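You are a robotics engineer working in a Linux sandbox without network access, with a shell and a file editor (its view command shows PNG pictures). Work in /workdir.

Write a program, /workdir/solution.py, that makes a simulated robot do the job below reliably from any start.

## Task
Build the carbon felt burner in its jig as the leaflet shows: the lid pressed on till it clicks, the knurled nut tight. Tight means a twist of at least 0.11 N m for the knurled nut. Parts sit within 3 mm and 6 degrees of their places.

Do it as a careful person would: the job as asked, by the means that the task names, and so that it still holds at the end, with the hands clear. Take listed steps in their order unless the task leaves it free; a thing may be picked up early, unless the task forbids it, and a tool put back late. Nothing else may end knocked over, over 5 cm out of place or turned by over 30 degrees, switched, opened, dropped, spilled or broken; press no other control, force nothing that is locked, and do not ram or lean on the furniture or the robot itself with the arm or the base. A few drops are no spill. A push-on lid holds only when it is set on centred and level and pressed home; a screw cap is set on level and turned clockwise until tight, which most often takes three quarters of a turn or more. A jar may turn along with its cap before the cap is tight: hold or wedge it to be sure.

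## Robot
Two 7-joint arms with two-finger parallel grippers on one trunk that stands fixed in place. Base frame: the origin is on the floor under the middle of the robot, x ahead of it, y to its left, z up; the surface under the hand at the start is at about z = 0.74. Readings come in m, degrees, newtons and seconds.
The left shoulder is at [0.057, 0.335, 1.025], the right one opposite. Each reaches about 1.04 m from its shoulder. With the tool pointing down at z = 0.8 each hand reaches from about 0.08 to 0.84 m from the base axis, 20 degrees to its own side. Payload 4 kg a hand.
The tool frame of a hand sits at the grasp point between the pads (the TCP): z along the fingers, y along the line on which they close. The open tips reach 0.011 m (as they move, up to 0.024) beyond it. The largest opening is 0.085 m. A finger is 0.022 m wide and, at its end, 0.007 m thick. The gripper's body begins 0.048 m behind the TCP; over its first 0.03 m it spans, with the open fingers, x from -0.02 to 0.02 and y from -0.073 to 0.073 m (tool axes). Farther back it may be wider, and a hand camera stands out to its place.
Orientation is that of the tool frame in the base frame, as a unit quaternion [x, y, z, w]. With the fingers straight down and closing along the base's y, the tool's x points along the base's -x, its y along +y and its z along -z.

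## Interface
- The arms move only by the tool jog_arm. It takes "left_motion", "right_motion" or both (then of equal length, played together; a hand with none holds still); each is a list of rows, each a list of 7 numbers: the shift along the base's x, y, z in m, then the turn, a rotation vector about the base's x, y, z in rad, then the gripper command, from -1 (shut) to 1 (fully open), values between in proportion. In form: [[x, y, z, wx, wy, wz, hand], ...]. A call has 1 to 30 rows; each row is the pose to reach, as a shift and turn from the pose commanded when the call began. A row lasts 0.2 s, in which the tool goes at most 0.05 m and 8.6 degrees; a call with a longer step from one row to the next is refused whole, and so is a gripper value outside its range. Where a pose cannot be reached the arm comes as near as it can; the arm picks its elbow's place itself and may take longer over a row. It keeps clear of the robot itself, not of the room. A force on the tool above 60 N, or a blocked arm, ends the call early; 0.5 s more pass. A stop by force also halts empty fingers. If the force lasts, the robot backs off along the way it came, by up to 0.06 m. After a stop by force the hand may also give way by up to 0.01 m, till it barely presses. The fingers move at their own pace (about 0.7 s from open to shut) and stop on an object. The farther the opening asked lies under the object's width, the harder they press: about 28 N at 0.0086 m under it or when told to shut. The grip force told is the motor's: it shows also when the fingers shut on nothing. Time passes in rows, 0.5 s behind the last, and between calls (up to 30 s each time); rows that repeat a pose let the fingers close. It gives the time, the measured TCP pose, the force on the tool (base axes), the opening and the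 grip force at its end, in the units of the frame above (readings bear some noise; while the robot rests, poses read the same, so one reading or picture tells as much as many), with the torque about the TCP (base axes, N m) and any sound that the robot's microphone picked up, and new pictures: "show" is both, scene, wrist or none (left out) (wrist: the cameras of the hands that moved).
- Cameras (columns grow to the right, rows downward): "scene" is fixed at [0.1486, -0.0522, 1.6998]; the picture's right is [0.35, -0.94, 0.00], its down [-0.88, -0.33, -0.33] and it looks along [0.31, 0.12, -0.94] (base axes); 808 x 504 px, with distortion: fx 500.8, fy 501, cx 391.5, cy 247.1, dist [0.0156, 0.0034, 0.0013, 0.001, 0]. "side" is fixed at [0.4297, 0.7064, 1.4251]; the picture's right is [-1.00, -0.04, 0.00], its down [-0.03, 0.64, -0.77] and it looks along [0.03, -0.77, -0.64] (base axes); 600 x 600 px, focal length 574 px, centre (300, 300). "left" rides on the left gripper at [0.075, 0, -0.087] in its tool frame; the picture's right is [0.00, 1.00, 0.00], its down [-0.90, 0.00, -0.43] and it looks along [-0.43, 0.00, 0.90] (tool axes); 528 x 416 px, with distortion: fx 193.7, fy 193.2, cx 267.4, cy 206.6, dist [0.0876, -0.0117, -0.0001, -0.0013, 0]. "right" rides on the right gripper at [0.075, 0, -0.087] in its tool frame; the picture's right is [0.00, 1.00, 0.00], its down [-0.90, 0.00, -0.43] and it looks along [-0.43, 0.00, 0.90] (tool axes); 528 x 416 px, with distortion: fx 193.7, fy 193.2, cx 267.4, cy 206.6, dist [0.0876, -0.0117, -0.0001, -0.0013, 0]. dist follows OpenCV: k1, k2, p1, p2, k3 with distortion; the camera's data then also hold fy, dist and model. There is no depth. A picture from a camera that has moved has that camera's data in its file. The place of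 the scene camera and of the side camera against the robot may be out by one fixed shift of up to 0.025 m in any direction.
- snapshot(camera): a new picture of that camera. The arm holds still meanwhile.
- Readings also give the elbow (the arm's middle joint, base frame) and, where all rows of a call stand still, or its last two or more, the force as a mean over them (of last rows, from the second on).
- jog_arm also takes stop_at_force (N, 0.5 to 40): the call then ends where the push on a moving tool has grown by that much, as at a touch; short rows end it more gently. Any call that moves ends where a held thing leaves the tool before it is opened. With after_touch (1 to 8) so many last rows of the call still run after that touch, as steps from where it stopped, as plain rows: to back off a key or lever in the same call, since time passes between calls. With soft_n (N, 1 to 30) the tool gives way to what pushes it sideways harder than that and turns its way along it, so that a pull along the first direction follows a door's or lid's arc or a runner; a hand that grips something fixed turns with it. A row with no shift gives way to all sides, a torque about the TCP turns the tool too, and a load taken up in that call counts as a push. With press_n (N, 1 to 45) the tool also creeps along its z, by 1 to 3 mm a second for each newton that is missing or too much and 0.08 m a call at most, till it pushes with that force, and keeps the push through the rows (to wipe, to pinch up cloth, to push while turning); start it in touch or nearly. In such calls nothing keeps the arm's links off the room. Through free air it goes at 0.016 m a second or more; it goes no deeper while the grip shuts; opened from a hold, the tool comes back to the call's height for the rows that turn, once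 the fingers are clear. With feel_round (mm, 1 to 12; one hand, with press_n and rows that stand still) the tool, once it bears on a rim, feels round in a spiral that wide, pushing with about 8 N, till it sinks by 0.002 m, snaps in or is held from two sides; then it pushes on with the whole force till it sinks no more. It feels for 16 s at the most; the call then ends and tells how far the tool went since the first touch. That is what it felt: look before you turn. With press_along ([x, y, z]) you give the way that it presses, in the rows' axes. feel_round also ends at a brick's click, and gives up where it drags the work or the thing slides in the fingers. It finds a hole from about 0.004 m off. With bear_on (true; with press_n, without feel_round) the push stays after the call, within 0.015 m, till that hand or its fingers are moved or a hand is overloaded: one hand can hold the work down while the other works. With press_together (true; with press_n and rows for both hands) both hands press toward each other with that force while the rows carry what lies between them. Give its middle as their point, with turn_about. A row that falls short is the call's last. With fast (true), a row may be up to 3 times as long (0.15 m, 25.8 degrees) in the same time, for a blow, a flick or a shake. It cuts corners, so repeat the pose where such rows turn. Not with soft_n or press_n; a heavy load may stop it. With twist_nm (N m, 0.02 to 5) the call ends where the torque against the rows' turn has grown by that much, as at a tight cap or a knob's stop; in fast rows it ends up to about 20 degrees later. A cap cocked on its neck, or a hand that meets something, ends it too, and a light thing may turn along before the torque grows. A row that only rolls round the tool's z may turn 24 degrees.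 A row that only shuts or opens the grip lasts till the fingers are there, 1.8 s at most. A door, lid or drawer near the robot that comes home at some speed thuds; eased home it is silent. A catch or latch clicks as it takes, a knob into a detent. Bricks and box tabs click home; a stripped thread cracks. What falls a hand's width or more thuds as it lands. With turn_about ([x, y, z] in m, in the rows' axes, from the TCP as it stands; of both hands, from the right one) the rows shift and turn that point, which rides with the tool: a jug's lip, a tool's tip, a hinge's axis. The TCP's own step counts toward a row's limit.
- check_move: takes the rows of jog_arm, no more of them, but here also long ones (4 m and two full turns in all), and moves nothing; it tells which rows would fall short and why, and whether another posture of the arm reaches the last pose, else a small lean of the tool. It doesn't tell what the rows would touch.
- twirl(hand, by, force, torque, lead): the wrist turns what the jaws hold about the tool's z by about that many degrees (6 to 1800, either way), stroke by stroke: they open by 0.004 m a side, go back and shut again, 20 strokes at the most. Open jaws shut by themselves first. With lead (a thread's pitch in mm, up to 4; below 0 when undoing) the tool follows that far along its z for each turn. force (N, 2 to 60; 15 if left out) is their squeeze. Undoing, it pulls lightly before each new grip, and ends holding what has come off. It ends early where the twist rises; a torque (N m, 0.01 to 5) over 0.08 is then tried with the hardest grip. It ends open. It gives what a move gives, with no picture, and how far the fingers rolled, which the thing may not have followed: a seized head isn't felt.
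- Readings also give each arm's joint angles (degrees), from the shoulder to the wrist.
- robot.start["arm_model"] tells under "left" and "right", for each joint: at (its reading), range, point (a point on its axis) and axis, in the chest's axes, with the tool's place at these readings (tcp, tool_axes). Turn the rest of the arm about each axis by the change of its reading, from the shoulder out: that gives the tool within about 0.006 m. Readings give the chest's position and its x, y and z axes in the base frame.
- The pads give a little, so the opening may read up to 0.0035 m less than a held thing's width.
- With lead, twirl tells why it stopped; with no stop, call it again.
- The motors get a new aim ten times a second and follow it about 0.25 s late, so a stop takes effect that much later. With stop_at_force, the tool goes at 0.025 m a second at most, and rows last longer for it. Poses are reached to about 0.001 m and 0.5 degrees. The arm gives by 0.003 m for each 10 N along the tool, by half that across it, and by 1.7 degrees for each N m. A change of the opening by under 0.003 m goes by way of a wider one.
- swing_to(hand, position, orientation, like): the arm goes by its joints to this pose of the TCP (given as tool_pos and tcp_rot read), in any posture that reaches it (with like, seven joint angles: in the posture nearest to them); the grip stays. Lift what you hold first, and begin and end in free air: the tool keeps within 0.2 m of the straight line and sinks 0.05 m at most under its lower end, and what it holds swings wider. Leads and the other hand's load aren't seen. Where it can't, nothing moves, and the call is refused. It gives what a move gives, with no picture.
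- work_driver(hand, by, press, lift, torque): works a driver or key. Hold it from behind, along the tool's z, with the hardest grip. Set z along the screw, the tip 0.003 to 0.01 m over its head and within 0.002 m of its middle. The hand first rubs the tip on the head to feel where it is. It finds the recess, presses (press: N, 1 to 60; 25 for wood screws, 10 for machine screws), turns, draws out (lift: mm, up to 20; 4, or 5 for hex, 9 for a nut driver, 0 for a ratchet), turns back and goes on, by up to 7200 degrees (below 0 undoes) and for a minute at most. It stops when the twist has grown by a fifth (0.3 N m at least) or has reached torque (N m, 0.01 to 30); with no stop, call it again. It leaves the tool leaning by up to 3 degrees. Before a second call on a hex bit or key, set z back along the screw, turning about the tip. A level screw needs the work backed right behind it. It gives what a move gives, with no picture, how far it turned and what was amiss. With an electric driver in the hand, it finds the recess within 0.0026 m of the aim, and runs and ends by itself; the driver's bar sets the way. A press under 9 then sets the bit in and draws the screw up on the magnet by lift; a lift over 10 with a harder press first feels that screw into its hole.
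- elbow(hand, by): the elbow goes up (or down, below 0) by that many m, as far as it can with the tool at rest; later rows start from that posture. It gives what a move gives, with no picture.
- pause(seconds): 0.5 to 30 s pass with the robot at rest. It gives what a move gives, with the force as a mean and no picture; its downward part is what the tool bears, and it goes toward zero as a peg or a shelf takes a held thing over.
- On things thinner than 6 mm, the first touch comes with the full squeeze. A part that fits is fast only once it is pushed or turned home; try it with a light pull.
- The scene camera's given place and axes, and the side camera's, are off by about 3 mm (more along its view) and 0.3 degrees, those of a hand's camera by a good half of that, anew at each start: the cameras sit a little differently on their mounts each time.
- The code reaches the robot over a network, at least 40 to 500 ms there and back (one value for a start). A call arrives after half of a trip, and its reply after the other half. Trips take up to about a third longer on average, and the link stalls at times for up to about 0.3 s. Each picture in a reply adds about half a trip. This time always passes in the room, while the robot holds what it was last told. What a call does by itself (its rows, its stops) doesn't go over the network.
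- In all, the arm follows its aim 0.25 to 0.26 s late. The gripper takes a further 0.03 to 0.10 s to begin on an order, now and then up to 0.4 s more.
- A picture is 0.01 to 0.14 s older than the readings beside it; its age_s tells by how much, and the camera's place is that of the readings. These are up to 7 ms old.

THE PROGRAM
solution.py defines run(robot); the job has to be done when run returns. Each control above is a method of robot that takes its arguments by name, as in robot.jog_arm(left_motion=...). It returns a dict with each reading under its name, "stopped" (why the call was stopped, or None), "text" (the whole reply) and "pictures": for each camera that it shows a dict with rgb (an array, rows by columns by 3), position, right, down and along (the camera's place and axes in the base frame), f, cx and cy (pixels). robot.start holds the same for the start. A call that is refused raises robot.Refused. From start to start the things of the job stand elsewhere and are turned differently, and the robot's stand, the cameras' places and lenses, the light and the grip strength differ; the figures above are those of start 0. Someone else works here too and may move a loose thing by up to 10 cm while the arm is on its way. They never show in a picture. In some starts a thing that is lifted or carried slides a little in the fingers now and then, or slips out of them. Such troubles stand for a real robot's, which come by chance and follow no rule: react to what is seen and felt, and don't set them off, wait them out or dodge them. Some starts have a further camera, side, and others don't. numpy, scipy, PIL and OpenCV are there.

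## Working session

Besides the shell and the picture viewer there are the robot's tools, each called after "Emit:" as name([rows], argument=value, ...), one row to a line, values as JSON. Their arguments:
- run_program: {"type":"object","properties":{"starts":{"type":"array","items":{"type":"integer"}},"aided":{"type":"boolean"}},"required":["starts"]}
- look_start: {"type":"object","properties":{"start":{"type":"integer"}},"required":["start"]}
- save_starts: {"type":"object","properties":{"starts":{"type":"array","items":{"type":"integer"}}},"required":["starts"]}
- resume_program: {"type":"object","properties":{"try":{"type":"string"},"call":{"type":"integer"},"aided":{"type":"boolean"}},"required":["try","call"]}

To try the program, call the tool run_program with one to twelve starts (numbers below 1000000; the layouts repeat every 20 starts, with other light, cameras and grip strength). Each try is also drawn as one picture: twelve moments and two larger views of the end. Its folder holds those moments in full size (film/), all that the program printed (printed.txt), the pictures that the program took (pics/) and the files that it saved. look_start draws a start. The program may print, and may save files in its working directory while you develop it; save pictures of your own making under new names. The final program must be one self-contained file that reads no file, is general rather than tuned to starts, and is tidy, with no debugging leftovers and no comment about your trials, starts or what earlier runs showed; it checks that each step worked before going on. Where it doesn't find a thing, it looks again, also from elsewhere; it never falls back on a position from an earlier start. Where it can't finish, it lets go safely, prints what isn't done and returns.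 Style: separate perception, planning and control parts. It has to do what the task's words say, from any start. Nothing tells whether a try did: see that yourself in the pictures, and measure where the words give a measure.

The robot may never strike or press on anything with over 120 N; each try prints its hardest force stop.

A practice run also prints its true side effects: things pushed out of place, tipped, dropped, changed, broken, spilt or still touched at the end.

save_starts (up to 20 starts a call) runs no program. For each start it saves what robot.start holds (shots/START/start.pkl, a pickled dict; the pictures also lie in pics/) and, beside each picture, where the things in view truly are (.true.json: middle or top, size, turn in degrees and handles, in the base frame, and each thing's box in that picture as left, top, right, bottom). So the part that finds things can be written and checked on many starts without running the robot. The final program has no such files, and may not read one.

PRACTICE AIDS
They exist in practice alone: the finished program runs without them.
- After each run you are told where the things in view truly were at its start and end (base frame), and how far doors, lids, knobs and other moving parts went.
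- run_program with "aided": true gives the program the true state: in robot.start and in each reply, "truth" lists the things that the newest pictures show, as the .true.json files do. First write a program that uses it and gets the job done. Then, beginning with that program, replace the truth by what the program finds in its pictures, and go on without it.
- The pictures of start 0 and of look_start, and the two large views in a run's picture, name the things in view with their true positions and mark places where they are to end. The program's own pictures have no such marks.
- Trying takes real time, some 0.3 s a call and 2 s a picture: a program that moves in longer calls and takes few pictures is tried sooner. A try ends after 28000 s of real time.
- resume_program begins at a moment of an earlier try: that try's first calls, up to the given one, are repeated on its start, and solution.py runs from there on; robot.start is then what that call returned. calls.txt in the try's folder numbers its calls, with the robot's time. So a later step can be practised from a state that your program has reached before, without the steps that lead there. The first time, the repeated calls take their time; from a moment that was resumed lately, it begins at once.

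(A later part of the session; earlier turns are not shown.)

View /workdir/runs/011_start18/film.png

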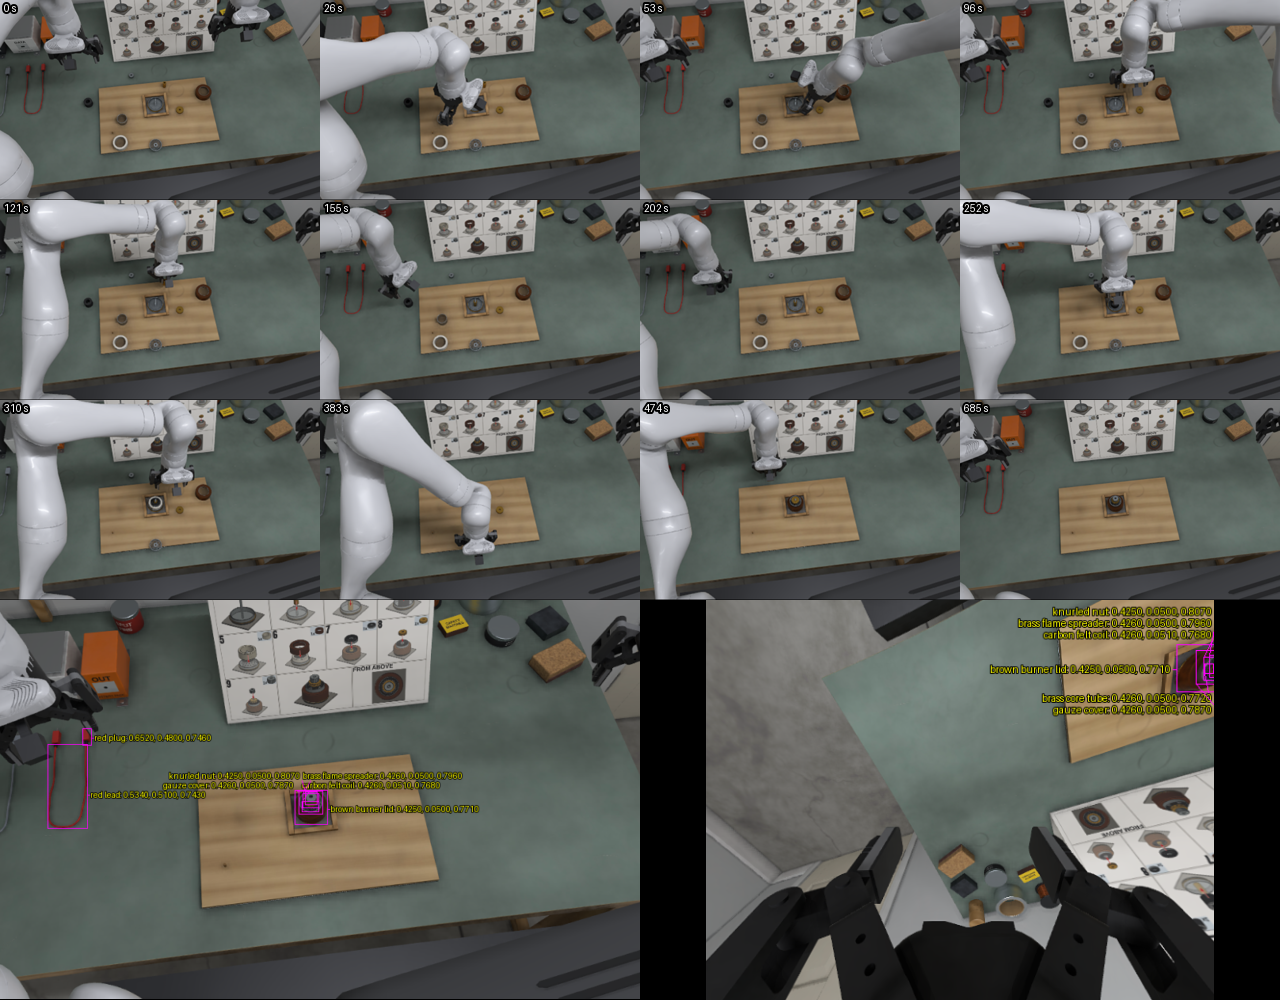

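```bash
cd /workdir && ls && wc -l src/*.py && cat src/a_head.py src/b_geometry.py
```

```text
__pycache__
built.py
cam0.py
dev.py
dims.py
lib0.py
m18.npy
mk.py
mounts.pkl
pics
recorder.py
runs
setup.pkl
sheet.py
shots
solution.py
src
start0
t1.py
t2.py
t3.py
v
   62 src/a_head.py
   74 src/b_geometry.py
  133 src/c_view.py
   38 src/d_calib.py
  169 src/e_fit.py
  122 src/f_bench.py
  201 src/g_parts.py
  197 src/h_plan.py
  147 src/i_hand.py
  318 src/j_job.py
 1461 total
import itertools
from dataclasses import dataclass, field, replace
from functools import cached_property, lru_cache

import cv2
import numpy as np
from scipy.spatial.transform import Rotation

# ======================================================================================
# The job: sizes in metres, heights in the base frame
# ======================================================================================

TABLE_TOP, BOARD_TOP, JIG_TOP = 0.740, 0.752, 0.764
BOARD_HALF = np.array([0.13, 0.21])
JIG_HALF, TIN_HALF, STUD_TOP = 0.045, 0.035, 0.808
LEAFLET_HALF, LEAFLET_TOP, LEAFLET_LEAN = 0.21, 1.005, 36.0
PEG_ON_BOARD = np.array([-0.060, 0.166, 0.0])
NUT_PITCH_MM, NUT_TIGHT, NUT_TWIST = 0.8, 0.11, 0.16


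@dataclass(frozen=True)
class Part:
    """A round part. Its drawing is in mm: radii, and heights from its lower face."""
    name: str
    material: str
    solid: tuple            # rings of material: (inner radius, outer radius, bottom, top)
    edges: tuple            # circles that show as an edge: (radius, height)
    lines: tuple = ()       # circles that show as a thin bright line
    cover: tuple = ()       # rings of other parts that hide some of it
    reversible: bool = True
    grip: float = 0.0       # how far below its top the finger tips go
    entry: float = 0.0      # the height of its lower face when it meets the burner
    seat: float = 0.0       # and when it is home

    @property
    def radius(self):
        return max(ring[1] for ring in self.solid) / 1000

    @property
    def height(self):
        return max(ring[3] for ring in self.solid) / 1000


TIN = Part("burner tin", "steel", ((26.2, 27.8, 0, 15),), (), ((27, 15),), reversible=False, seat=BOARD_TOP)
TUBE = Part("brass core tube", "brass", ((3, 6.25, 0, 31.5),),
            ((6.3, 31), (2.9, 31), (5.9, 0.3), (2.9, 0.3)), grip=0.012, entry=STUD_TOP, seat=0.756)
FELT = Part("carbon felt coil", "black", ((7.1, 15.5, 0, 24),),
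            ((15.4, 23.2), (7.1, 23.5), (15.2, 0.4), (7.5, 0.2)), grip=0.009, entry=0.7875, seat=0.756)
WALL = Part("drilled inner wall", "steel", ((16.3, 18, 0, 24),),
            ((17.9, 0.2), (16.3, 0.2), (17.9, 23.8), (16.3, 23.8)), ((17, 23.6), (17, 0.4)),
            grip=0.009, entry=0.780, seat=0.756)
WICK = Part("white wick ring", "white", ((18.5, 25.2, 0, 22),),
            ((25.3, 21.3), (18.6, 21.3), (25, 0.3), (19.3, 0)), grip=0.008, entry=0.780, seat=0.756)
LID = Part("brown burner lid", "brown", ((28.5, 30, 0, 21), (19, 30, 18.5, 21)),
           ((29.9, 20.3), (29.8, 0)), ((19.2, 20.3),), reversible=False, grip=0.011, entry=0.768, seat=0.761)
GAUZE = Part("gauze cover", "steel", ((19.8, 21.4, 0, 9), (3, 21.4, 6, 9)),
             ((6.8, 9), (2.7, 9), (21.4, 0)), ((20.6, 9),), reversible=False, grip=0.006, entry=0.803, seat=0.782)
SPREADER = Part("brass flame spreader", "brass", ((3, 13.8, 3, 10), (3, 10, 0, 4)),
                ((13.9, 10), (3.1, 10), (13.7, 3), (10, 0)), reversible=False, grip=0.006, entry=STUD_TOP, seat=0.791)
NUT = Part("knurled nut", "steel", ((3, 9.6, 0, 12),),
           ((9.7, 11.6), (3, 11.6), (9.5, 0.3), (3, 0.3)), grip=0.009, entry=STUD_TOP, seat=0.801)
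PARTS = (TUBE, FELT, WALL, WICK, LID, GAUZE, SPREADER, NUT)     # in the leaflet's order
# ======================================================================================
# Geometry
# ======================================================================================

UP = np.array([0.0, 0.0, 1.0])
TOOL_DOWN = np.diag([-1.0, 1.0, -1.0])


def unit(v):
    return v / np.linalg.norm(v, axis=-1, keepdims=True)


def turn(axis, degrees):
    return Rotation.from_rotvec(unit(np.asarray(axis, float)) * np.radians(degrees)).as_matrix()


def heading(degrees):
    return np.array([np.cos(np.radians(degrees)), np.sin(np.radians(degrees)), 0.0])


def tool_rotation(yaw=0.0, pitch=0.0):
    """Fingers down; a positive pitch lifts the camera's side, the yaw turns about the vertical."""
    return turn(UP, yaw) @ turn([0, 1, 0], pitch) @ TOOL_DOWN


def angle_between(a, b):
    return np.degrees(np.arccos(np.clip(np.dot(unit(a), unit(b)), -1, 1)))


def frame_about(axis):
    """Rows: two directions across the axis, then the axis."""
    first = unit(np.cross(axis, np.eye(3)[np.argmin(np.abs(axis))]))
    return np.stack([first, np.cross(axis, first), axis])


def box_corners(x, y, z):
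    return np.array(list(itertools.product(x, y, z)), float)


def finger_reach(width):
    """How far the finger tips stand beyond the TCP at this opening."""
    return np.sqrt(0.05715 ** 2 - (width / 2 - 0.00544) ** 2) - 0.0325


def gripper_hulls(width):
    """Convex pieces of the gripper as corner points in the tool frame."""
    tip, half = finger_reach(width), width / 2
    hulls = [box_corners((-0.02, 0.02), (-0.04, 0.04), (-0.078, -0.048))]
    for side in (-1, 1):
        pad = box_corners((-0.011, 0.011), (side * half, side * (half + 0.0075)), (tip - 0.038, tip))
        back = box_corners((-0.008, 0.008), (side * half, side * (half + 0.016)), (tip - 0.04, tip - 0.026))
        joint = box_corners((-0.02, 0.02), (side * half, side * (half + 0.03)), (tip - 0.055, tip - 0.044))
        root = box_corners((-0.02, 0.02), (side * 0.008, side * (half / 2 + 0.052)), (-0.085, -0.075))
        hulls += [np.vstack([pad, back]), np.vstack([joint, root])]
    return hulls


@dataclass(frozen=True)
class Pose:
    """Where a round part is: its middle, and its axis from the lower face to the upper one."""
    centre: np.ndarray
    axis: np.ndarray = field(default_factory=UP.copy)

    @property
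    def tilt(self):
        return angle_between(self.axis, UP)

    def seen_from(self, position, rotation):
        """The same pose in the frame of a tool."""
        return Pose((self.centre - position) @ rotation, self.axis @ rotation)

    def carried_by(self, position, rotation):
        """A pose in the frame of a tool, in the base frame."""
        return Pose(position + rotation @ self.centre, rotation @ self.axis)
```

```bash
cd /workdir && cat src/i_hand.py src/j_job.py
```

```text
# ======================================================================================
# Control: one hand
# ======================================================================================

FULL_OPENING = 0.085
HOME_POSTURE = [-50, 25, -70, 90, 25, 85, 140]


class Trouble(Exception):
    """A step did not work."""


class Hand:
    """One arm. Rows count from the commanded pose, which is kept here; readings scatter round it."""

    def __init__(self, robot, side):
        self.robot, self.side, self.sign = robot, side, SIDES[side]
        self.camera = Camera()
        self.opening, self.parked = FULL_OPENING, False
        self.offsets = []
        self._read(robot.start)
        self._lose_aim()

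    def _read(self, reply):
        self.reply = reply
        self.position = np.array(reply[f"{self.side}_tool_pos"], float)
        self.rotation = Rotation.from_quat(reply[f"{self.side}_tcp_rot"]).as_matrix()
        self.force = np.array(reply[f"{self.side}_contact_force"], float)
        self.torque = np.array(reply[f"{self.side}_torque"], float)
        self.width = reply[f"{self.side}_width"]

    def _lose_aim(self):
        """After the arm has moved by itself, the reading is the best guess of the commanded pose."""
        self.aim, self.aim_rotation, self.aim_readings = self.position.copy(), self.rotation.copy(), 1

    def _mend_aim(self):
        self.aim_readings = min(self.aim_readings + 1, 30)
        error = self.position - self.aim
        twist = Rotation.from_matrix(self.rotation @ self.aim_rotation.T).as_rotvec()
        if np.linalg.norm(error) > 0.008 or np.linalg.norm(twist) > 0.05:
            self._lose_aim()
        elif np.linalg.norm(self.force) < 2.5:
            self.aim = self.aim + error / self.aim_readings
            self.aim_rotation = Rotation.from_rotvec(twist / self.aim_readings).as_matrix() @ self.aim_rotation

    def _row(self, position, rotation, share=1.0):
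        twist = Rotation.from_matrix(rotation @ self.aim_rotation.T).as_rotvec()
        grip = np.clip(2 * self.opening / FULL_OPENING - 1, -1, 1)
        return [float(value) for value in np.r_[share * (position - self.aim), share * twist, grip]]

    def jog(self, rows, **options):
        self.parked = False
        self._read(self.robot.jog_arm(**{f"{self.side}_motion": rows}, **options))

    def still(self, count=1):
        return [self._row(self.aim, self.aim_rotation)] * count

    def move(self, position, rotation=None, pace=0.04, rest=0, **options):
        """Goes straight to the pose, pace metres a row. False if it was stopped or fell short."""
        position = np.array(position, float)
        rotation = self.aim_rotation if rotation is None else rotation
        for _ in range(40):
            whole = np.array(self._row(position, rotation))
            count = int(max(np.linalg.norm(whole[:3]) / pace, np.linalg.norm(whole[3:6]) / np.radians(8))) + 1
            now = min(count, 30 - rest)
            rows = [self._row(position, rotation, (k + 1) / count) for k in range(now)]
            self.jog(rows + rows[-1:] * rest * (now == count), **options)
            shift = np.array(rows[-1][:3])
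            if self.reply["stopped"]:
                if "stop_at_force" in options and np.linalg.norm(whole[3:6]) < 0.01:
                    self.aim = self.aim + unit(shift) * (unit(shift) @ (self.position - self.aim))
                else:
                    self._lose_aim()
                return False
            self.aim = self.aim + shift
            self.aim_rotation = Rotation.from_rotvec(rows[-1][3:6]).as_matrix() @ self.aim_rotation
            if now == count:
                break
        if rest or np.linalg.norm(self.position - self.aim) > 0.02:
            self._mend_aim()
        return np.linalg.norm(self.position - position) < 0.012

    def route(self, position, rotation):
        """The poses on the way there: up, across above everything, and down."""
        level = max(TRAVEL_HEIGHT, min(position[2], self.aim[2]))
        start = np.r_[self.aim[:2], max(level, self.aim[2])]
        end = np.r_[position[:2], max(level, position[2])]
        poses = [(start, self.aim_rotation), (end, rotation), (position, rotation)]
        if Rotation.from_matrix(rotation @ self.aim_rotation.T).magnitude() > np.radians(110):
            poses.insert(1, ((start + end) / 2, tool_rotation(60 * self.sign)))
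        return poses

    def travel(self, position, rotation, pace=0.04, rest=0):
        poses = self.route(np.array(position, float), rotation)
        wanted = [pose for pose, before in zip(poses, [(self.aim, self.aim_rotation)] + poses)
                  if np.linalg.norm(pose[0] - before[0]) > 0.002 or not np.allclose(pose[1], before[1], atol=0.01)]
        for pose in wanted[:-1]:
            self.move(*pose, pace)
        return self.move(position, rotation, pace, rest)

    def can_reach(self, poses):
        rows = [self._row(*pose) for pose in poses]
        try:
            return "every row is in reach" in self.robot.check_move(**{f"{self.side}_motion": rows})["text"]
        except self.robot.Refused:
            return False

    def grip(self, opening):
        self.opening = opening
        self.jog(self.still())

    def press(self, force, rows=5, **options):
        self.jog(self.still(rows), press_n=force, **options)
        self._lose_aim()

    def twirl(self, **options):
        self._read(self.robot.twirl(hand=self.side, **options))
        self.opening = self.width
        self._lose_aim()

    def look(self):
        picture = self.robot.snapshot(camera=self.side)["pictures"][self.side]
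        view = View(picture, self.camera, self.width)
        self.offsets.append(self.position - view.tool_position + self.camera.offset)
        return view

    def look_from(self, position, rotation):
        self.opening = FULL_OPENING
        self.travel(position, rotation, rest=2)
        return self.look()

    def park(self):
        """Out of the other hand's way, in a posture that leaves the wrist room to turn."""
        if self.parked:
            return
        position, rotation = np.array([0.40, 0.38 * self.sign, 1.10]), tool_rotation(20 * self.sign)
        if self.aim[2] < 0.97:
            self.move(np.r_[self.aim[:2], max(self.aim[2], TRAVEL_HEIGHT)])
            self.move([np.clip(self.aim[0], 0.36, 0.45), self.aim[1], 0.98])
        try:
            self._read(self.robot.swing_to(hand=self.side, position=position.tolist(), like=HOME_POSTURE,
                                           orientation=Rotation.from_matrix(rotation).as_quat().tolist()))
            self.aim, self.aim_rotation, self.aim_readings = position, rotation, 30
            self._mend_aim()
        except self.robot.Refused:
            self.move(position, rotation)
        self.parked = True
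# ======================================================================================
# Control: the job
# ======================================================================================

GOOD_SCORE = 0.75
CLOSE_VIEWS = (((0.02, 0.05), 0), ((0.02, -0.05), 0))
FURTHER_VIEWS = (((-0.035, 0.0), 0), ((0.075, 0.0), 0), ((0.05, 0.0), 75))


def note(*words):  #DBG
    print(*[np.round(w, 4) if isinstance(w, (float, np.floating, np.ndarray)) else w for w in words])  #DBG


class Job:
    def __init__(self, robot):
        self.hands = {side: Hand(robot, side) for side in SIDES}
        self.room = None

    @property
    def bench(self):
        return self.room.bench

    def take(self, side):
        """This hand, with the other one out of the way."""
        for other in self.hands.values():
            if other.side != side:
                other.park()
        return self.hands[side]

    # ---------------------------------------------------------------- getting to know the bench

    def get_ready(self):
        views = []
        for side in SIDES:
            self.hands[side].park()
        for side in SIDES:
            hand = self.take(side)
            own = self.find_board(hand)
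            own += self.calibrate(hand)
            own += self.survey_views(hand)
            learn_colours(hand.camera, own, self.bench)
            views += own
        refine_board(self.bench, views)
        self.bench.leaflet = find_leaflet(views)
        self.bench.tin = measure_tin(self.bench, self.burner_views(hand))
        self.room.loose = find_parts(PARTS, views, self.bench, self.near_board)
        note("tin", self.bench.tin, "board", self.bench.board, self.bench.yaw, "leaflet", self.bench.leaflet)  #DBG
        for s in self.room.loose.values():  #DBG
            note("  survey", s.part.name, s.pose.centre, int(s.pose.tilt), round(s.score, 2))  #DBG

    def find_board(self, hand):
        views = []
        for x, y in ((0.42, 0.10), (0.50, 0.0), (0.42, 0.25)):
            views.append(hand.look_from([x, y * hand.sign, 1.05], tool_rotation()))
            bench = self.bench if self.room else find_bench(views)
            if bench:
                self.room = self.room or Room(bench)
                return views
        raise Trouble("the board with the tin was not found")

    def calibrate(self, hand):
        """Turns the hand about its camera over the jig."""
        views = []
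        for yaw, pitch in ((0, 25), (0, -18), (60, 0), (120, 20), (120, -18)):
            rotation = tool_rotation(yaw * hand.sign, pitch)
            hand.move(self.bench.tin + 0.945 * UP - rotation @ CAMERA_IN_TOOL, rotation, rest=2)
            views.append(hand.look())
        hand.camera.offset = np.median(hand.offsets, 0)
        hand.camera.mount = calibrate_mount(views, self.bench)
        note(hand.side, "offset", hand.camera.offset * 1e3, "mount", hand.camera.mount[:3] * 1e3)  #DBG
        return views

    def survey_views(self, hand):
        return [hand.look_from(self.bench.tin + [x, y * hand.sign, 0.92], tool_rotation())
                for x, y in ((-0.10, 0.06), (-0.10, 0.22), (0.04, 0.22), (0.04, 0.06))]

    def burner_views(self, hand):
        height = max([0.835] + [part.seat + part.height + 0.04 for part in self.room.built])
        return [hand.look_from(self.bench.tin + [0.02, y * hand.sign, height], tool_rotation()) for y in (-0.055, 0.055)]

    def near_board(self, place):
        return (abs(self.bench.on_board(place)[:2]) < BOARD_HALF + [0.2, 0.25]).all()

    # ---------------------------------------------------------------- finding a part

    def close_look(self, part, place):
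        """A sighting of the part from near by, or None if it is not at the place."""
        hand = self.take(hands_for(place)[0])
        views, best = [], None
        for spots in (CLOSE_VIEWS, FURTHER_VIEWS):
            views += [hand.look_from(*viewpoint(place, (x, y * hand.sign), yaw * hand.sign, 0.815, self.room))
                      for (x, y), yaw in spots]
            best = search_part(part, place, views, self.bench, 0.012)
            note("  close", part.name, *((best.pose.centre, best.pose.axis, round(best.score, 2)) if best else ()))  #DBG
            if best is None or best.score < 0.5 or (best.score > 1.0 and best.pose.tilt < 0.1):
                break
            place = best.pose.centre
        if best is None or best.score < GOOD_SCORE:
            return None
        rivals = [search_part(other, best.pose.centre, views, self.bench, 0.006) for other in PARTS
                  if best.score < 1.1 and other is not part and other not in self.room.built
                  and other.material == part.material]
        return None if any(rival and rival.score > best.score + 0.1 for rival in rivals) else best

    def search(self, part, place):
        """Looks the table over: round the place where the part last was, or else all of it."""
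        if place is None:
            views = [view for side in SIDES for view in self.survey_views(self.take(side))]
        else:
            hand = self.take(hands_for(place)[0])
            views = [hand.look_from(*viewpoint(place, offset, 0, 0.92, self.room))
                     for offset in ((-0.01, 0.06), (0.06, 0.0), (-0.01, -0.06))]
        wanted = [other for other in PARTS if other not in self.room.built]
        found = find_parts(wanted, views, self.bench, self.near_board)
        for other, seen in found.items():
            note("  search", other.name, seen.pose.centre, int(seen.pose.tilt), round(seen.score, 2))  #DBG
            if other is part or other not in self.room.loose or seen.score > 1.05:
                self.room.loose[other] = seen

    def locate(self, part):
        last = self.room.loose[part].pose.centre if part in self.room.loose else None
        for attempt in range(4):
            if part not in self.room.loose:
                self.search(part, last if attempt < 2 else None)
            if part in self.room.loose:
                seen = self.close_look(part, self.room.loose[part].pose.centre)
                if seen:
                    self.room.loose[part] = seen
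                    return seen.pose
                del self.room.loose[part]
        raise Trouble(f"the {part.name} was not found")

    # ---------------------------------------------------------------- picking up

    def choose(self, part, pose, slants, ending):
        """The best hand and grasp for which ending(grasp, side) gives poses that the arm reaches too."""
        grasps = grasps_for(part, pose, self.room, slants)
        for side in hands_for(pose.centre):
            hand, asked = self.hands[side], 0
            for grasp in sorted(grasps, key=lambda grasp: grasp.cost + wrist_strain(grasp.rotation, side))[:600]:
                if wrist_strain(grasp.rotation, side) > 1.1 or not is_clear(grasp, part, self.room):
                    continue
                way_in = hand.route(grasp.approach, grasp.rotation) + [(grasp.position, grasp.rotation)]
                lifted = np.r_[grasp.position[:2], TRAVEL_HEIGHT]
                for end in itertools.islice(ending(grasp, side), 4):
                    self.take(side)
                    asked += 1
                    above = np.r_[end[0][:2], TRAVEL_HEIGHT]
                    between = ((lifted + above) / 2, tool_rotation(60 * hand.sign))
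                    if hand.can_reach(way_in + [(lifted, grasp.rotation), between, (above, end[1]), end]):
                        note("  grasp", side, "yaw", int(yaw_of(grasp.rotation)), "tilt", int(angle_between(grasp.rotation[:, 2], -UP)), "cost", round(grasp.cost, 2), "held", grasp.held.centre, grasp.held.axis, "asked", asked)  #DBG
                        return hand, grasp, end
                if asked > 40:
                    break
        return None

    def pick(self, hand, part, grasp):
        """Takes the part; gives its pose in the hand, or None if the fingers did not get it."""
        hand.opening = grasp.opening
        hand.travel(grasp.approach, grasp.rotation, rest=1)
        if hand.move(grasp.position, pace=0.004, rest=1, stop_at_force=4):
            hand.grip(grasp.width - 0.009)
            hand.jog(hand.still(2))
            note("  closed", hand.width, hand.force, hand.reply[hand.side + "_grasp_force"])  #DBG
            if -0.004 < hand.width - grasp.width < 0.002:
                return self.room.loose[part].pose.seen_from(hand.position, hand.rotation)
            hand.grip(grasp.opening)
        note("  pick failed", hand.position, grasp.position, hand.force)  #DBG
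        hand.move(grasp.approach, pace=0.01)
        return None

    def holds(self, hand, grasp):
        return abs(hand.width - grasp.width) < 0.004

    def set_down(self, hand, grasp, position, rotation):
        """Lowers the held part till it touches, and lets go."""
        hand.travel(position + 0.03 * UP, rotation, pace=0.025)
        if hand.move(position + 0.005 * UP, pace=0.004, stop_at_force=3):
            hand.move(position - 0.006 * UP, pace=0.001, stop_at_force=2.5)
        note("  set down at", (hand.position - position) * 1e3, hand.force)  #DBG
        place = grasp.held.carried_by(hand.position, hand.rotation)
        hand.grip(grasp.opening)
        hand.move(hand.aim - 0.04 * hand.aim_rotation[:, 2], pace=0.008)
        return place

    def stand_up(self, part, pose):
        """Puts a part that leans, lies or is hard to get at on a free spot of the board, upright if it can."""
        def upright(grasp, side):
            rotation = standing_rotation(part, grasp.held)
            if rotation is not None and tip_clearance(part, grasp, rotation) > 0.0012:
                yield from set_downs(part, grasp, rotation, self.room, side)

        def as_it_lies(grasp, side):
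            yield from set_downs(part, grasp, turn(UP, -yaw_of(grasp.rotation)) @ grasp.rotation, self.room, side)

        slants = [sign * slant for slant in (15, 30, 37, 45, 53) for sign in (-1, 1)]
        plan = (self.choose(part, pose, [0], upright) or self.choose(part, pose, slants, upright)
                or self.choose(part, pose, (-90, -75, -60, 60, 75, 90), as_it_lies))
        if plan is None:
            raise Trouble(f"there is no way to take hold of the {part.name}")
        hand, grasp, end = plan
        if self.pick(hand, part, grasp):
            hand.move(hand.aim + 0.02 * UP, pace=0.006)
            place = self.set_down(hand, grasp, *end)
            self.room.loose[part] = Sighting(part, place, 0.0)

    def fetch(self, part):
        """Ends with the part upright in a hand above the burner; gives the hand and the part's pose in it."""
        def over_burner(grasp, side):
            yield seated_pose(part, self.bench.tin).centre - TOOL_DOWN @ grasp.held.centre, TOOL_DOWN

        for _ in range(8):
            pose = self.locate(part)
            plan = pose.tilt < 0.1 and self.choose(part, pose, [0], over_burner)
            if not plan:
                self.stand_up(part, pose)
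                continue
            hand, grasp, _ = plan
            held = self.pick(hand, part, grasp)
            if held is None:
                continue
            held = Pose(held.centre * [1, 0, 1], -UP)
            first = measure_in_hand(part, held, hand.look(), 0.0001)
            hand.move(hand.aim + 0.02 * UP, pace=0.006)
            hand.travel(self.bench.tin + [0.03, 0, TRAVEL_HEIGHT], TOOL_DOWN, pace=0.025, rest=2)
            if not self.holds(hand, grasp):
                note("  LOST", hand.width)  #DBG
                continue
            second = measure_in_hand(part, first.pose, hand.look(), 0.0001)
            note("  in hand", held.centre * 1e3, first.pose.centre * 1e3, round(first.score, 2), second.pose.centre * 1e3, round(second.score, 2), hand.width)  #DBG
            return hand, second.pose
        raise Trouble(f"the {part.name} could not be picked up")

    # ---------------------------------------------------------------- building

    def put_on(self, hand, part, held, target):
        """Lowers the held part onto the burner; gives the height at which its lower face stops."""
        def tool_at(height):
            return target * [1, 1, 0] + (height + part.height / 2) * UP - TOOL_DOWN @ held.centre

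        def height():
            return hand.position[2] - tool_at(0)[2]

        goal = {LID: 0.7655, NUT: 0.806}.get(part, part.seat)
        hand.move(tool_at(STUD_TOP + 0.008), TOOL_DOWN, pace=0.01, rest=1)
        if hand.move(tool_at(part.entry + 0.002), pace=0.004, stop_at_force=4):
            note("  entry", (hand.position - tool_at(part.entry + 0.002)) * 1e3)  #DBG
            for _ in range(4):
                hand.move(tool_at(goal - 0.004), pace=0.0015, stop_at_force=4)
                note("  down", (hand.position - tool_at(goal)) * 1e3, hand.force, hand.reply["stopped"] is not None)  #DBG
                if height() < goal + 0.0012:
                    break
                hand.press(8, feel_round=3)
                note("  felt", (hand.position - tool_at(goal)) * 1e3, hand.force, [l for l in hand.reply["text"].splitlines() if not l.startswith(("left_", "right_", "chest", "left j", "right j"))])  #DBG
                if height() < goal + 0.0012:
                    break
        return height()

    def let_go(self, hand, part):
        hand.grip(2 * part.radius + 0.010)
        hand.move(np.r_[hand.aim[:2], 0.84 + 0.015 * (part.seat > 0.78)], pace=0.012)

    def press_lid(self, hand):
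        """Presses with both finger tips on the lid's top."""
        hand.grip(2 * LID.radius + 0.010)
        hand.move(np.r_[hand.aim[:2], 0.82], pace=0.012)
        hand.grip(0.042)
        top = self.bench.tin + (LID.seat + LID.height + finger_reach(0.042)) * UP
        hand.move(top + 0.009 * UP, TOOL_DOWN, pace=0.006)
        hand.move(top, pace=0.0015, stop_at_force=3)
        for force in (22, 32, 42):
            hand.press(force, rows=8)
            note("  lid", force, (hand.position - top) * 1e3, hand.force, "snap" in hand.reply["text"])  #DBG
            if "snap" in hand.reply["text"]:
                break
        hand.move(np.r_[hand.aim[:2], 0.84], pace=0.012)

    def screw_nut(self, hand):
        hand.press(4, rows=4)
        for _ in range(6):
            hand.twirl(by=1800, force=20, torque=NUT_TWIST, lead=NUT_PITCH_MM)
            note("  twirl", hand.position, [l for l in hand.reply["text"].splitlines() if not l.startswith(("left_", "right_", "chest"))])  #DBG
            if "torque asked" in hand.reply["text"]:
                break
        self.let_go(hand, NUT)
        hand.park()

    def build_in(self, part, target):
        hand, held = self.fetch(part)
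        self.put_on(hand, part, held, target)
        if part is LID:
            self.press_lid(hand)
        elif part is NUT:
            self.screw_nut(hand)
        else:
            self.let_go(hand, part)
        del self.room.loose[part]
        self.room.built.append(part)
        views = self.burner_views(hand)
        if part.seat < LID.seat:
            self.bench.tin = measure_tin(self.bench, views, self.room.built)
        seen = measure_in_burner(part, self.bench, views)
        note("  SEATED", part.name, (seen.pose.centre - seated_pose(part, self.bench.tin).centre) * 1e3, round(seen.pose.tilt, 1), round(seen.score, 2), "tin", self.bench.tin, "t", hand.reply["time"])  #DBG
        if part is LID:
            self.bench.tin = seen.pose.centre * [1, 1, 0]
        return seen.pose.centre if part in (TUBE, FELT, WALL) else self.bench.tin

    def build(self):
        self.get_ready()
        target = self.bench.tin
        for part in PARTS:
            target = self.build_in(part, target)
        for hand in self.hands.values():
            hand.park()


def run(robot):
    Job(robot).build()
```

```bash
cd /workdir && cat src/c_view.py src/d_calib.py src/e_fit.py
```

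```text
# ======================================================================================
# Perception: pictures
# ======================================================================================

CAMERA_IN_TOOL = np.array([0.075, 0.0, -0.087])
CAMERA_AXES_IN_TOOL = np.array([[0.0, 1.0, 0.0], [-0.9026, 0.0, -0.4305], [-0.4305, 0.0, 0.9026]])


def sample(image, uv, how=cv2.INTER_LINEAR):
    """The image's values at pixel positions of any shape; zero outside of it."""
    flat = np.asarray(uv, np.float32).reshape(-1, 2)
    count = len(flat)
    grid = np.concatenate([flat, np.zeros((512 - count % 512, 2), np.float32)]).reshape(-1, 512, 2)
    values = cv2.remap(image, grid, None, how)
    return values.reshape((-1,) + image.shape[2:])[:count].reshape(uv.shape[:-1] + image.shape[2:])


def blur(image, sigma):
    return cv2.GaussianBlur(image, (0, 0), sigma)


def masked_blur(image, mask, sigma):
    weight = mask.astype(np.float32)
    return blur(image * weight, sigma) / (blur(weight, sigma) + 1e-4)


def ramp(value, low, high):
    """0 at low, 1 at high, flat beyond."""
    return np.clip((value - low) / (high - low), 0, 1)


@dataclass
class Camera:
    """What is learnt about a hand's camera in the course of the job."""
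    mount: np.ndarray = field(default_factory=lambda: np.zeros(6))      # shift and turn in its own axes
    offset: np.ndarray = field(default_factory=lambda: np.zeros(3))     # from its told place to the arm's reading
    wood: np.ndarray = None                                             # the colours of board and mat
    mat: np.ndarray = None


class View:
    """A picture of a hand's camera, with the camera's pose and the pixels that the gripper leaves free."""

    def __init__(self, picture, camera, width):
        self.camera = camera
        self.rgb = np.asarray(picture["rgb"])[..., :3]
        self.focal = np.array([picture["f"], picture.get("fy", picture["f"])], float)
        self.principal = np.array([picture["cx"], picture["cy"]], float)
        self.distortion = np.array(picture.get("dist", np.zeros(5)), float)
        left, _, right = np.linalg.svd(np.array([picture["right"], picture["down"], picture["along"]], float))
        self.told_axes, self.told_position = left @ right, np.array(picture["position"], float)
        self.tool_rotation = self.told_axes.T @ CAMERA_AXES_IN_TOOL
        self.set_mount(camera.mount)
        self.free = self._free_pixels(width)

    @property
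    def tool_position(self):
        return self.told_position + self.camera.offset - self.tool_rotation @ CAMERA_IN_TOOL

    def set_mount(self, mount):
        self.position = self.told_position + self.camera.offset + mount[:3] @ self.told_axes
        self.axes = Rotation.from_rotvec(-mount[3:]).as_matrix() @ self.told_axes

    def project(self, points):
        local = (points - self.position) @ self.axes.T
        depth = np.maximum(local[..., 2], 0.004)
        x, y = np.clip(local[..., 0] / depth, -2, 2), np.clip(local[..., 1] / depth, -2, 2)
        k1, k2, p1, p2, k3 = self.distortion
        r2 = np.minimum(x * x + y * y, 3.2)
        gain = 1 + r2 * (k1 + r2 * (k2 + r2 * k3))
        bent = np.stack([x * gain + 2 * p1 * x * y + p2 * (r2 + 2 * x * x),
                         y * gain + 2 * p2 * x * y + p1 * (r2 + 2 * y * y)], -1)
        return bent * self.focal + self.principal

    def sees(self, points):
        return sample(self.free, self.project(points), cv2.INTER_NEAREST) > 0

    def _free_pixels(self, width):
        free = np.ones(self.rgb.shape[:2], np.uint8)
        for hull in gripper_hulls(width):
            mix = np.linspace(0, 1, 5)[:, None, None, None]
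            points = (mix * hull[:, None] + (1 - mix) * hull).reshape(-1, 3)
            uv = self.project(self.tool_position + points @ self.tool_rotation.T)
            cv2.fillConvexPoly(free, cv2.convexHull(np.round(uv).astype(np.int32)), 0)
        return cv2.erode(free, np.ones((7, 7), np.uint8), borderValue=0)

    @cached_property
    def colour(self):
        """Brightness, red against green and yellow against blue, as logarithms."""
        red, green, blue = cv2.split(blur(np.log(self.rgb.astype(np.float32) + 12), 0.7))
        return cv2.merge([(red + green + blue) / 3, red - green, (red + green) / 2 - blue])

    @cached_property
    def tones(self):
        """Brightness against the wood's; hue from wood (0) to mat (1); tint, which is 0 on both."""
        colour = self.colour - self.camera.wood.astype(np.float32)
        span = (self.camera.mat - self.camera.wood)[1:].astype(np.float32)
        hue = colour[..., 1:] @ span / (span @ span)
        tint = colour[..., 1:] @ unit(np.array([-span[1], span[0]]))
        return colour[..., 0], hue, tint

    @cached_property
    def materials(self):
        """For each material, how much each pixel looks like it."""
        light, hue, tint = self.tones
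        grey = ramp(tint, 0.02, 0.055) * ramp(hue, -0.1, 0.2)
        looks = {"brass": ramp(tint, -0.05, -0.13),
                 "brown": ramp(hue, -0.1, -0.45) * ramp(tint, -0.05, 0.0) * ramp(light, 0.0, -0.3) ** 0.25,
                 "black": grey * ramp(light, -0.5, -0.75),
                 "white": grey * ramp(light, -0.35, 0.0),
                 "steel": grey * ramp(light, -1.0, -0.65)}
        return {name: (look * self.free).astype(np.float32) for name, look in looks.items()}

    @cached_property
    def gradient(self):
        """Along columns and along rows, each for the three tones."""
        light, hue, tint = self.tones
        mixed = cv2.merge([light, 0.45 * hue, 2.0 * tint])
        return [cv2.Sobel(mixed, cv2.CV_32F, 1 - k, k, ksize=1) / 2 for k in (0, 1)]

    @cached_property
    def blue(self):
        """The channel in which a steel rim is brighter than all round it."""
        return self.colour[..., 0] - 2 / 3 * self.colour[..., 2]

    @cached_property
    def edge_field(self):
        """Each pixel's edge direction as a doubled angle; the length nears 1 on a clean edge."""
        gx, gy = self.gradient
        xx, yy, xy = (blur((a * b).sum(2), 0.8) for a, b in ((gx, gx), (gy, gy), (gx, gy)))
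        size = np.sqrt(xx + yy + 1e-9)
        scale = self.free / size / (size + 0.03)
        return cv2.merge([(xx - yy) * scale, 2 * xy * scale])
def calibrate_mount(views, bench):
    """The camera's true seat on the hand, from pictures of the board taken while it turns on the spot.

    The pictures are laid onto the board's plane and the mount is changed until they agree.
    """
    count = len(views)
    spread = np.r_[[0.002] * 3, [0.003] * 3, np.tile([0.0002] * 3 + [0.0006] * 3, count)]
    state = np.zeros(len(spread))
    for step in (0.003, 0.0015, 0.001):
        x, y = np.meshgrid(np.arange(-0.13, 0.11, step), np.arange(-0.15, 0.15, step), indexing="ij")
        points = np.stack([x, y, 0 * x], -1) + bench.tin
        points[..., 2] = np.clip(bench.height(points, 0.004), BOARD_TOP, JIG_TOP - 0.002)
        for _ in range(2):
            images, masks = [], []
            for view, own in zip(views, state[6:].reshape(count, 6)):
                view.set_mount(state[:6] + own)
                masks.append(view.sees(points))
                flat = sample(blur(view.colour[..., 0], 400 * step), view.project(points))
                detail = masked_blur(flat, masks[-1], 1.2) - masked_blur(flat, masks[-1], 3.6)
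                images.append(np.tanh(detail / 0.15))
            masks = np.array([cv2.erode(m.astype(np.uint8), np.ones((7, 7), np.uint8)) for m in masks], float)
            share = masks / np.maximum(masks.sum(0), 1)
            mean = (share * images).sum(0)
            slope = np.stack(np.gradient(mean, step) + (np.zeros_like(mean),), -1)
            used = (masks.sum(0) >= 2) & (np.linalg.norm(slope, axis=-1) * step > 0.008)
            slope, share, masks = slope[used], share[:, used], masks[:, used]
            error = np.array(images)[:, used] - mean[used]
            jacobian = np.zeros((count, used.sum(), len(state)))
            for i, view in enumerate(views):
                ray = points[used] - view.position
                across = slope - np.outer((slope * ray).sum(1) / ray[:, 2], UP)
                jacobian[i, :, :6] = np.c_[across @ view.axes.T, np.cross(ray, across) @ view.axes.T]
                jacobian[i, :, 6 + 6 * i:12 + 6 * i] = jacobian[i, :, :6]
            jacobian = (jacobian - (share[..., None] * jacobian).sum(0)).reshape(-1, len(state))
            weight = (masks / (1 + (error / 0.08) ** 2)).ravel() / 0.3 ** 2
            normal = jacobian.T @ (jacobian * weight[:, None]) + np.diag(spread ** -2)
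            state += np.linalg.solve(normal, jacobian.T @ (weight * error.ravel()) - state / spread ** 2)
    return state[:6]
# ======================================================================================
# Perception: fitting the drawing of a part to pictures
# ======================================================================================

def hidden_by(solid, points, eye):
    """Which points, in a part's own frame and in mm, the part hides from the eye."""
    ray = eye - points
    a = (ray[:, :2] ** 2).sum(1) + 1e-9
    b = (points[:, :2] * ray[:, :2]).sum(1)
    c = (points[:, :2] ** 2).sum(1)
    rise = np.where(abs(ray[:, 2]) < 1e-6, 1e-6, ray[:, 2])
    hidden = np.zeros(len(points), bool)
    for inner, outer, bottom, top in solid:
        ends = np.sort([(bottom + 0.9 - points[:, 2]) / rise, (top - 0.9 - points[:, 2]) / rise], 0).clip(0, 1)
        far = (a * ends ** 2 + 2 * b * ends + c).max(0)
        t = np.clip(-b / a, ends[0], ends[1])
        near = a * t * t + 2 * b * t + c
        hidden |= (ends[1] > ends[0]) & (far > (inner + 0.5) ** 2) & (near < (outer - 0.5) ** 2)
    return hidden


@dataclass
class Outline:
    """Points on the visible lines of a part, in the base frame."""
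    points: np.ndarray
    tangents: np.ndarray
    outward: np.ndarray
    curve: np.ndarray       # which line of the drawing each point is on
    bright: np.ndarray      # a thin bright line rather than an edge
    weight: np.ndarray


@lru_cache(maxsize=None)
def circle_points(part):
    """Rows of radius, angle, height, curve, whether it is a bright line, whether a line and an edge coincide."""
    rows = []
    for index, (radius, height) in enumerate(part.edges + part.lines):
        doubled = any(abs(radius - r) < 1 and abs(height - z) < 1 for r, z in part.edges) and \
            any(abs(radius - r) < 1 and abs(height - z) < 1 for r, z in part.lines)
        number = 2 * int(20 * np.clip(radius / part.radius / 1000, 0.4, 1))
        rows += [(radius, (k + 0.5) * 2 * np.pi / number, height, index, index >= len(part.edges), doubled)
                 for k in range(number)]
    return np.array(rows, float)


def eye_frame(part, pose, view):
    """A frame of the part whose first axis points toward the camera, and the camera in it, in mm."""
    eye = (view.position - pose.centre) * 1000
    toward = unit(eye - (eye @ pose.axis) * pose.axis + 1e-9)
    frame = np.stack([toward, np.cross(pose.axis, toward), pose.axis])
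    return frame, frame @ eye + part.height * 500 * UP


def outline(part, pose, view):
    frame, eye = eye_frame(part, pose, view)
    half = part.height * 500
    radius, angle, height, curve, bright, doubled = circle_points(part).T
    facing = (height - half) * (eye[2] - half) > 0
    rows = np.c_[radius, angle, height, curve, bright, np.where(facing, 1, 0.5), 0 * angle]
    rows = rows[(doubled == 0) | (facing == (bright > 0))]
    _, radius, bottom, top = part.solid[0]
    if eye[0] > 3 * radius:
        number = int(np.clip(5 * (top - bottom) / radius, 2, 12))
        flanks = [(radius, side * np.arccos(radius / eye[0]), height, curve[-1] + 1, 0, 0.7, 1)
                  for side in (-1, 1) for height in np.linspace(bottom, top, number + 2)[1:-1]]
        rows = np.vstack([rows, flanks])
    outward = np.stack([np.cos(rows[:, 1]), np.sin(rows[:, 1]), np.zeros(len(rows))], 1)
    local = rows[:, :1] * outward + rows[:, 2:3] * UP
    shown = ~hidden_by(part.solid + part.cover, local, eye)
    rows, outward, local = rows[shown], outward[shown], local[shown]
    tangents = np.where(rows[:, 6:] > 0, UP, outward[:, [1, 0, 2]] * [-1, 1, 0])
    return Outline(pose.centre + (local - half * UP) @ frame / 1000, tangents @ frame, outward @ frame,
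                   rows[:, 3].astype(int), rows[:, 4] > 0, rows[:, 5])


def image_normals(view, points, tangents):
    uv = view.project(points)
    along = unit(view.project(points + 1e-4 * tangents) - uv + 1e-12)
    return uv, np.stack([-along[..., 1], along[..., 0]], -1)


def edge_offsets(view, points, tangents, reach, bright=False):
    """For each point: the pixels to the best edge across it, its clarity, and pixels per metre of shift."""
    uv, normal = image_normals(view, points, tangents)
    steps = np.arange(-reach - 0.25, reach + 0.3, 0.25)
    line = uv[:, None] + steps[None, :, None] * normal[:, None]
    gx, gy = (sample(g, line, cv2.INTER_CUBIC) for g in view.gradient)
    strength = np.linalg.norm(gx * normal[:, None, :1] + gy * normal[:, None, 1:], axis=2)
    if np.any(bright):
        middle, left, right = (sample(view.blue, line[bright] + k * normal[bright, None], cv2.INTER_CUBIC)
                               for k in (0, -1.5, 1.5))
        strength[bright] = np.maximum(middle - (left + right) / 2, 0)
    inner = strength[:, 1:-1]
    peaks = (inner >= strength[:, :-2]) & (inner > strength[:, 2:])
    appeal = peaks * np.sqrt(inner) * np.exp(-(steps[1:-1] / reach) ** 2)
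    best, row = appeal.argmax(1) + 1, np.arange(len(uv))
    before, peak, after = (strength[row, best + k] for k in (-1, 0, 1))
    found = (appeal.max(1) > 0) & (sample(view.free, uv, cv2.INTER_NEAREST) > 0)
    offset = steps[best] + 0.125 * (before - after) / np.minimum(before - 2 * peak + after, -1e-9)
    gain = np.stack([((view.project(points + 1e-5 * e) - uv) * normal).sum(1) * 1e5 for e in np.eye(3)], 1)
    return np.where(found, offset, 0), found * peak ** 2 / (peak ** 2 + 0.04 ** 2), gain


def refine_pose(part, pose, views, shift=(0.005, 0.005, 0.003), lean=(0.2, 0.2, 0.2), reaches=(3, 2.5, 2, 1.5, 1.5, 1.2, 1.2)):
    """Moves the drawing onto the edges in the views; shift and lean say how far it may be off."""
    curves = len(part.edges) + len(part.lines) + 1
    spread = np.r_[shift, lean, [0.0001] * curves] + 1e-8
    moved = np.zeros(len(spread))
    for reach in reaches:
        normal, pull = np.diag(spread ** -2), -moved / spread ** 2
        for view in views:
            shape = outline(part, pose, view)
            points = shape.points + shape.outward * moved[6:][shape.curve, None]
            offset, clarity, gain = edge_offsets(view, points, shape.tangents, reach, shape.bright)
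            jacobian = np.c_[gain, np.cross(points - pose.centre, gain),
                             np.eye(curves)[shape.curve] * (gain * shape.outward).sum(1, keepdims=True)]
            weight = shape.weight * clarity / (1 + (offset / (0.4 * reach)) ** 2)
            normal += jacobian.T @ (jacobian * weight[:, None])
            pull += jacobian.T @ (weight * offset)
        step = np.linalg.solve(normal, pull)
        moved += step
        pose = Pose(pose.centre + step[:3], Rotation.from_rotvec(step[3:6]).apply(pose.axis))
    return pose


RING = np.array([heading(15 * k + 7.5) for k in range(24)])


def surface_points(part, pose, view):
    """Points on the part's end face and flank, with how squarely the camera sees each."""
    frame, eye = eye_frame(part, pose, view)
    inner, outer, bottom, top = part.solid[-1] if eye[2] > part.height * 500 else part.solid[0]
    level = top if eye[2] > part.height * 500 else bottom
    face = RING * (inner + outer) / 2 + level * UP
    _, radius, bottom, top = part.solid[0]
    near = RING[RING[:, 0] > 0.5] * radius
    flank = np.vstack([near + (bottom + share * (top - bottom)) * UP for share in (0.25, 0.5, 0.75)])
    slant = abs(unit(eye - level * UP))
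    weight = np.r_[np.full(len(face), slant[2] ** 2), np.full(len(flank), 0.5 * slant[0] ** 2)]
    return pose.centre + (np.vstack([face, flank]) / 1000 - part.height / 2 * UP) @ frame, weight


def surround_pixels(part, pose, view):
    """Pixels just outside of the part's silhouette."""
    gap = 0.001 + 3 * np.linalg.norm(view.position - pose.centre) / view.focal[0]
    ends = np.vstack([RING * (part.radius + gap) + side * (part.height + gap) / 2 * UP for side in (-1, 1)])
    uv = view.project(pose.centre + ends @ frame_about(pose.axis)).astype(np.float32)
    return cv2.convexHull(uv)[:, 0]


def match(part, pose, views, shifts=np.zeros((1, 3))):
    """How well the part at this pose, moved by each of the shifts, explains the views: about 0 to 1.5."""
    totals, counts = np.zeros((3, len(shifts))), np.full((3, len(shifts)), 1e-6)
    for view in views:
        slide = (view.project(pose.centre + shifts) - view.project(pose.centre))[:, None].astype(np.float32)
        shape = outline(part, pose, view)
        uv, normal = image_normals(view, shape.points, shape.tangents)
        doubled = np.stack([normal[:, 0] ** 2 - normal[:, 1] ** 2, 2 * normal[:, 0] * normal[:, 1]], 1)
        looks = view.materials[part.material]
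        surface, squareness = surface_points(part, pose, view)
        surface, outside = view.project(surface), surround_pixels(part, pose, view)
        terms = ((uv, shape.weight, (sample(view.edge_field, uv + slide) * doubled).sum(2)),
                 (surface, squareness, sample(looks, surface + slide)),
                 (outside, np.ones(len(outside)), sample(looks, outside + slide)))
        for k, (pixels, weight, values) in enumerate(terms):
            totals[k] += values @ weight
            counts[k] += np.maximum(sample(view.free, pixels + slide, cv2.INTER_NEAREST) @ weight, 0.3 * weight.sum())
    edges, inside, outside = totals / counts
    return edges + 0.6 * (inside - outside)
```

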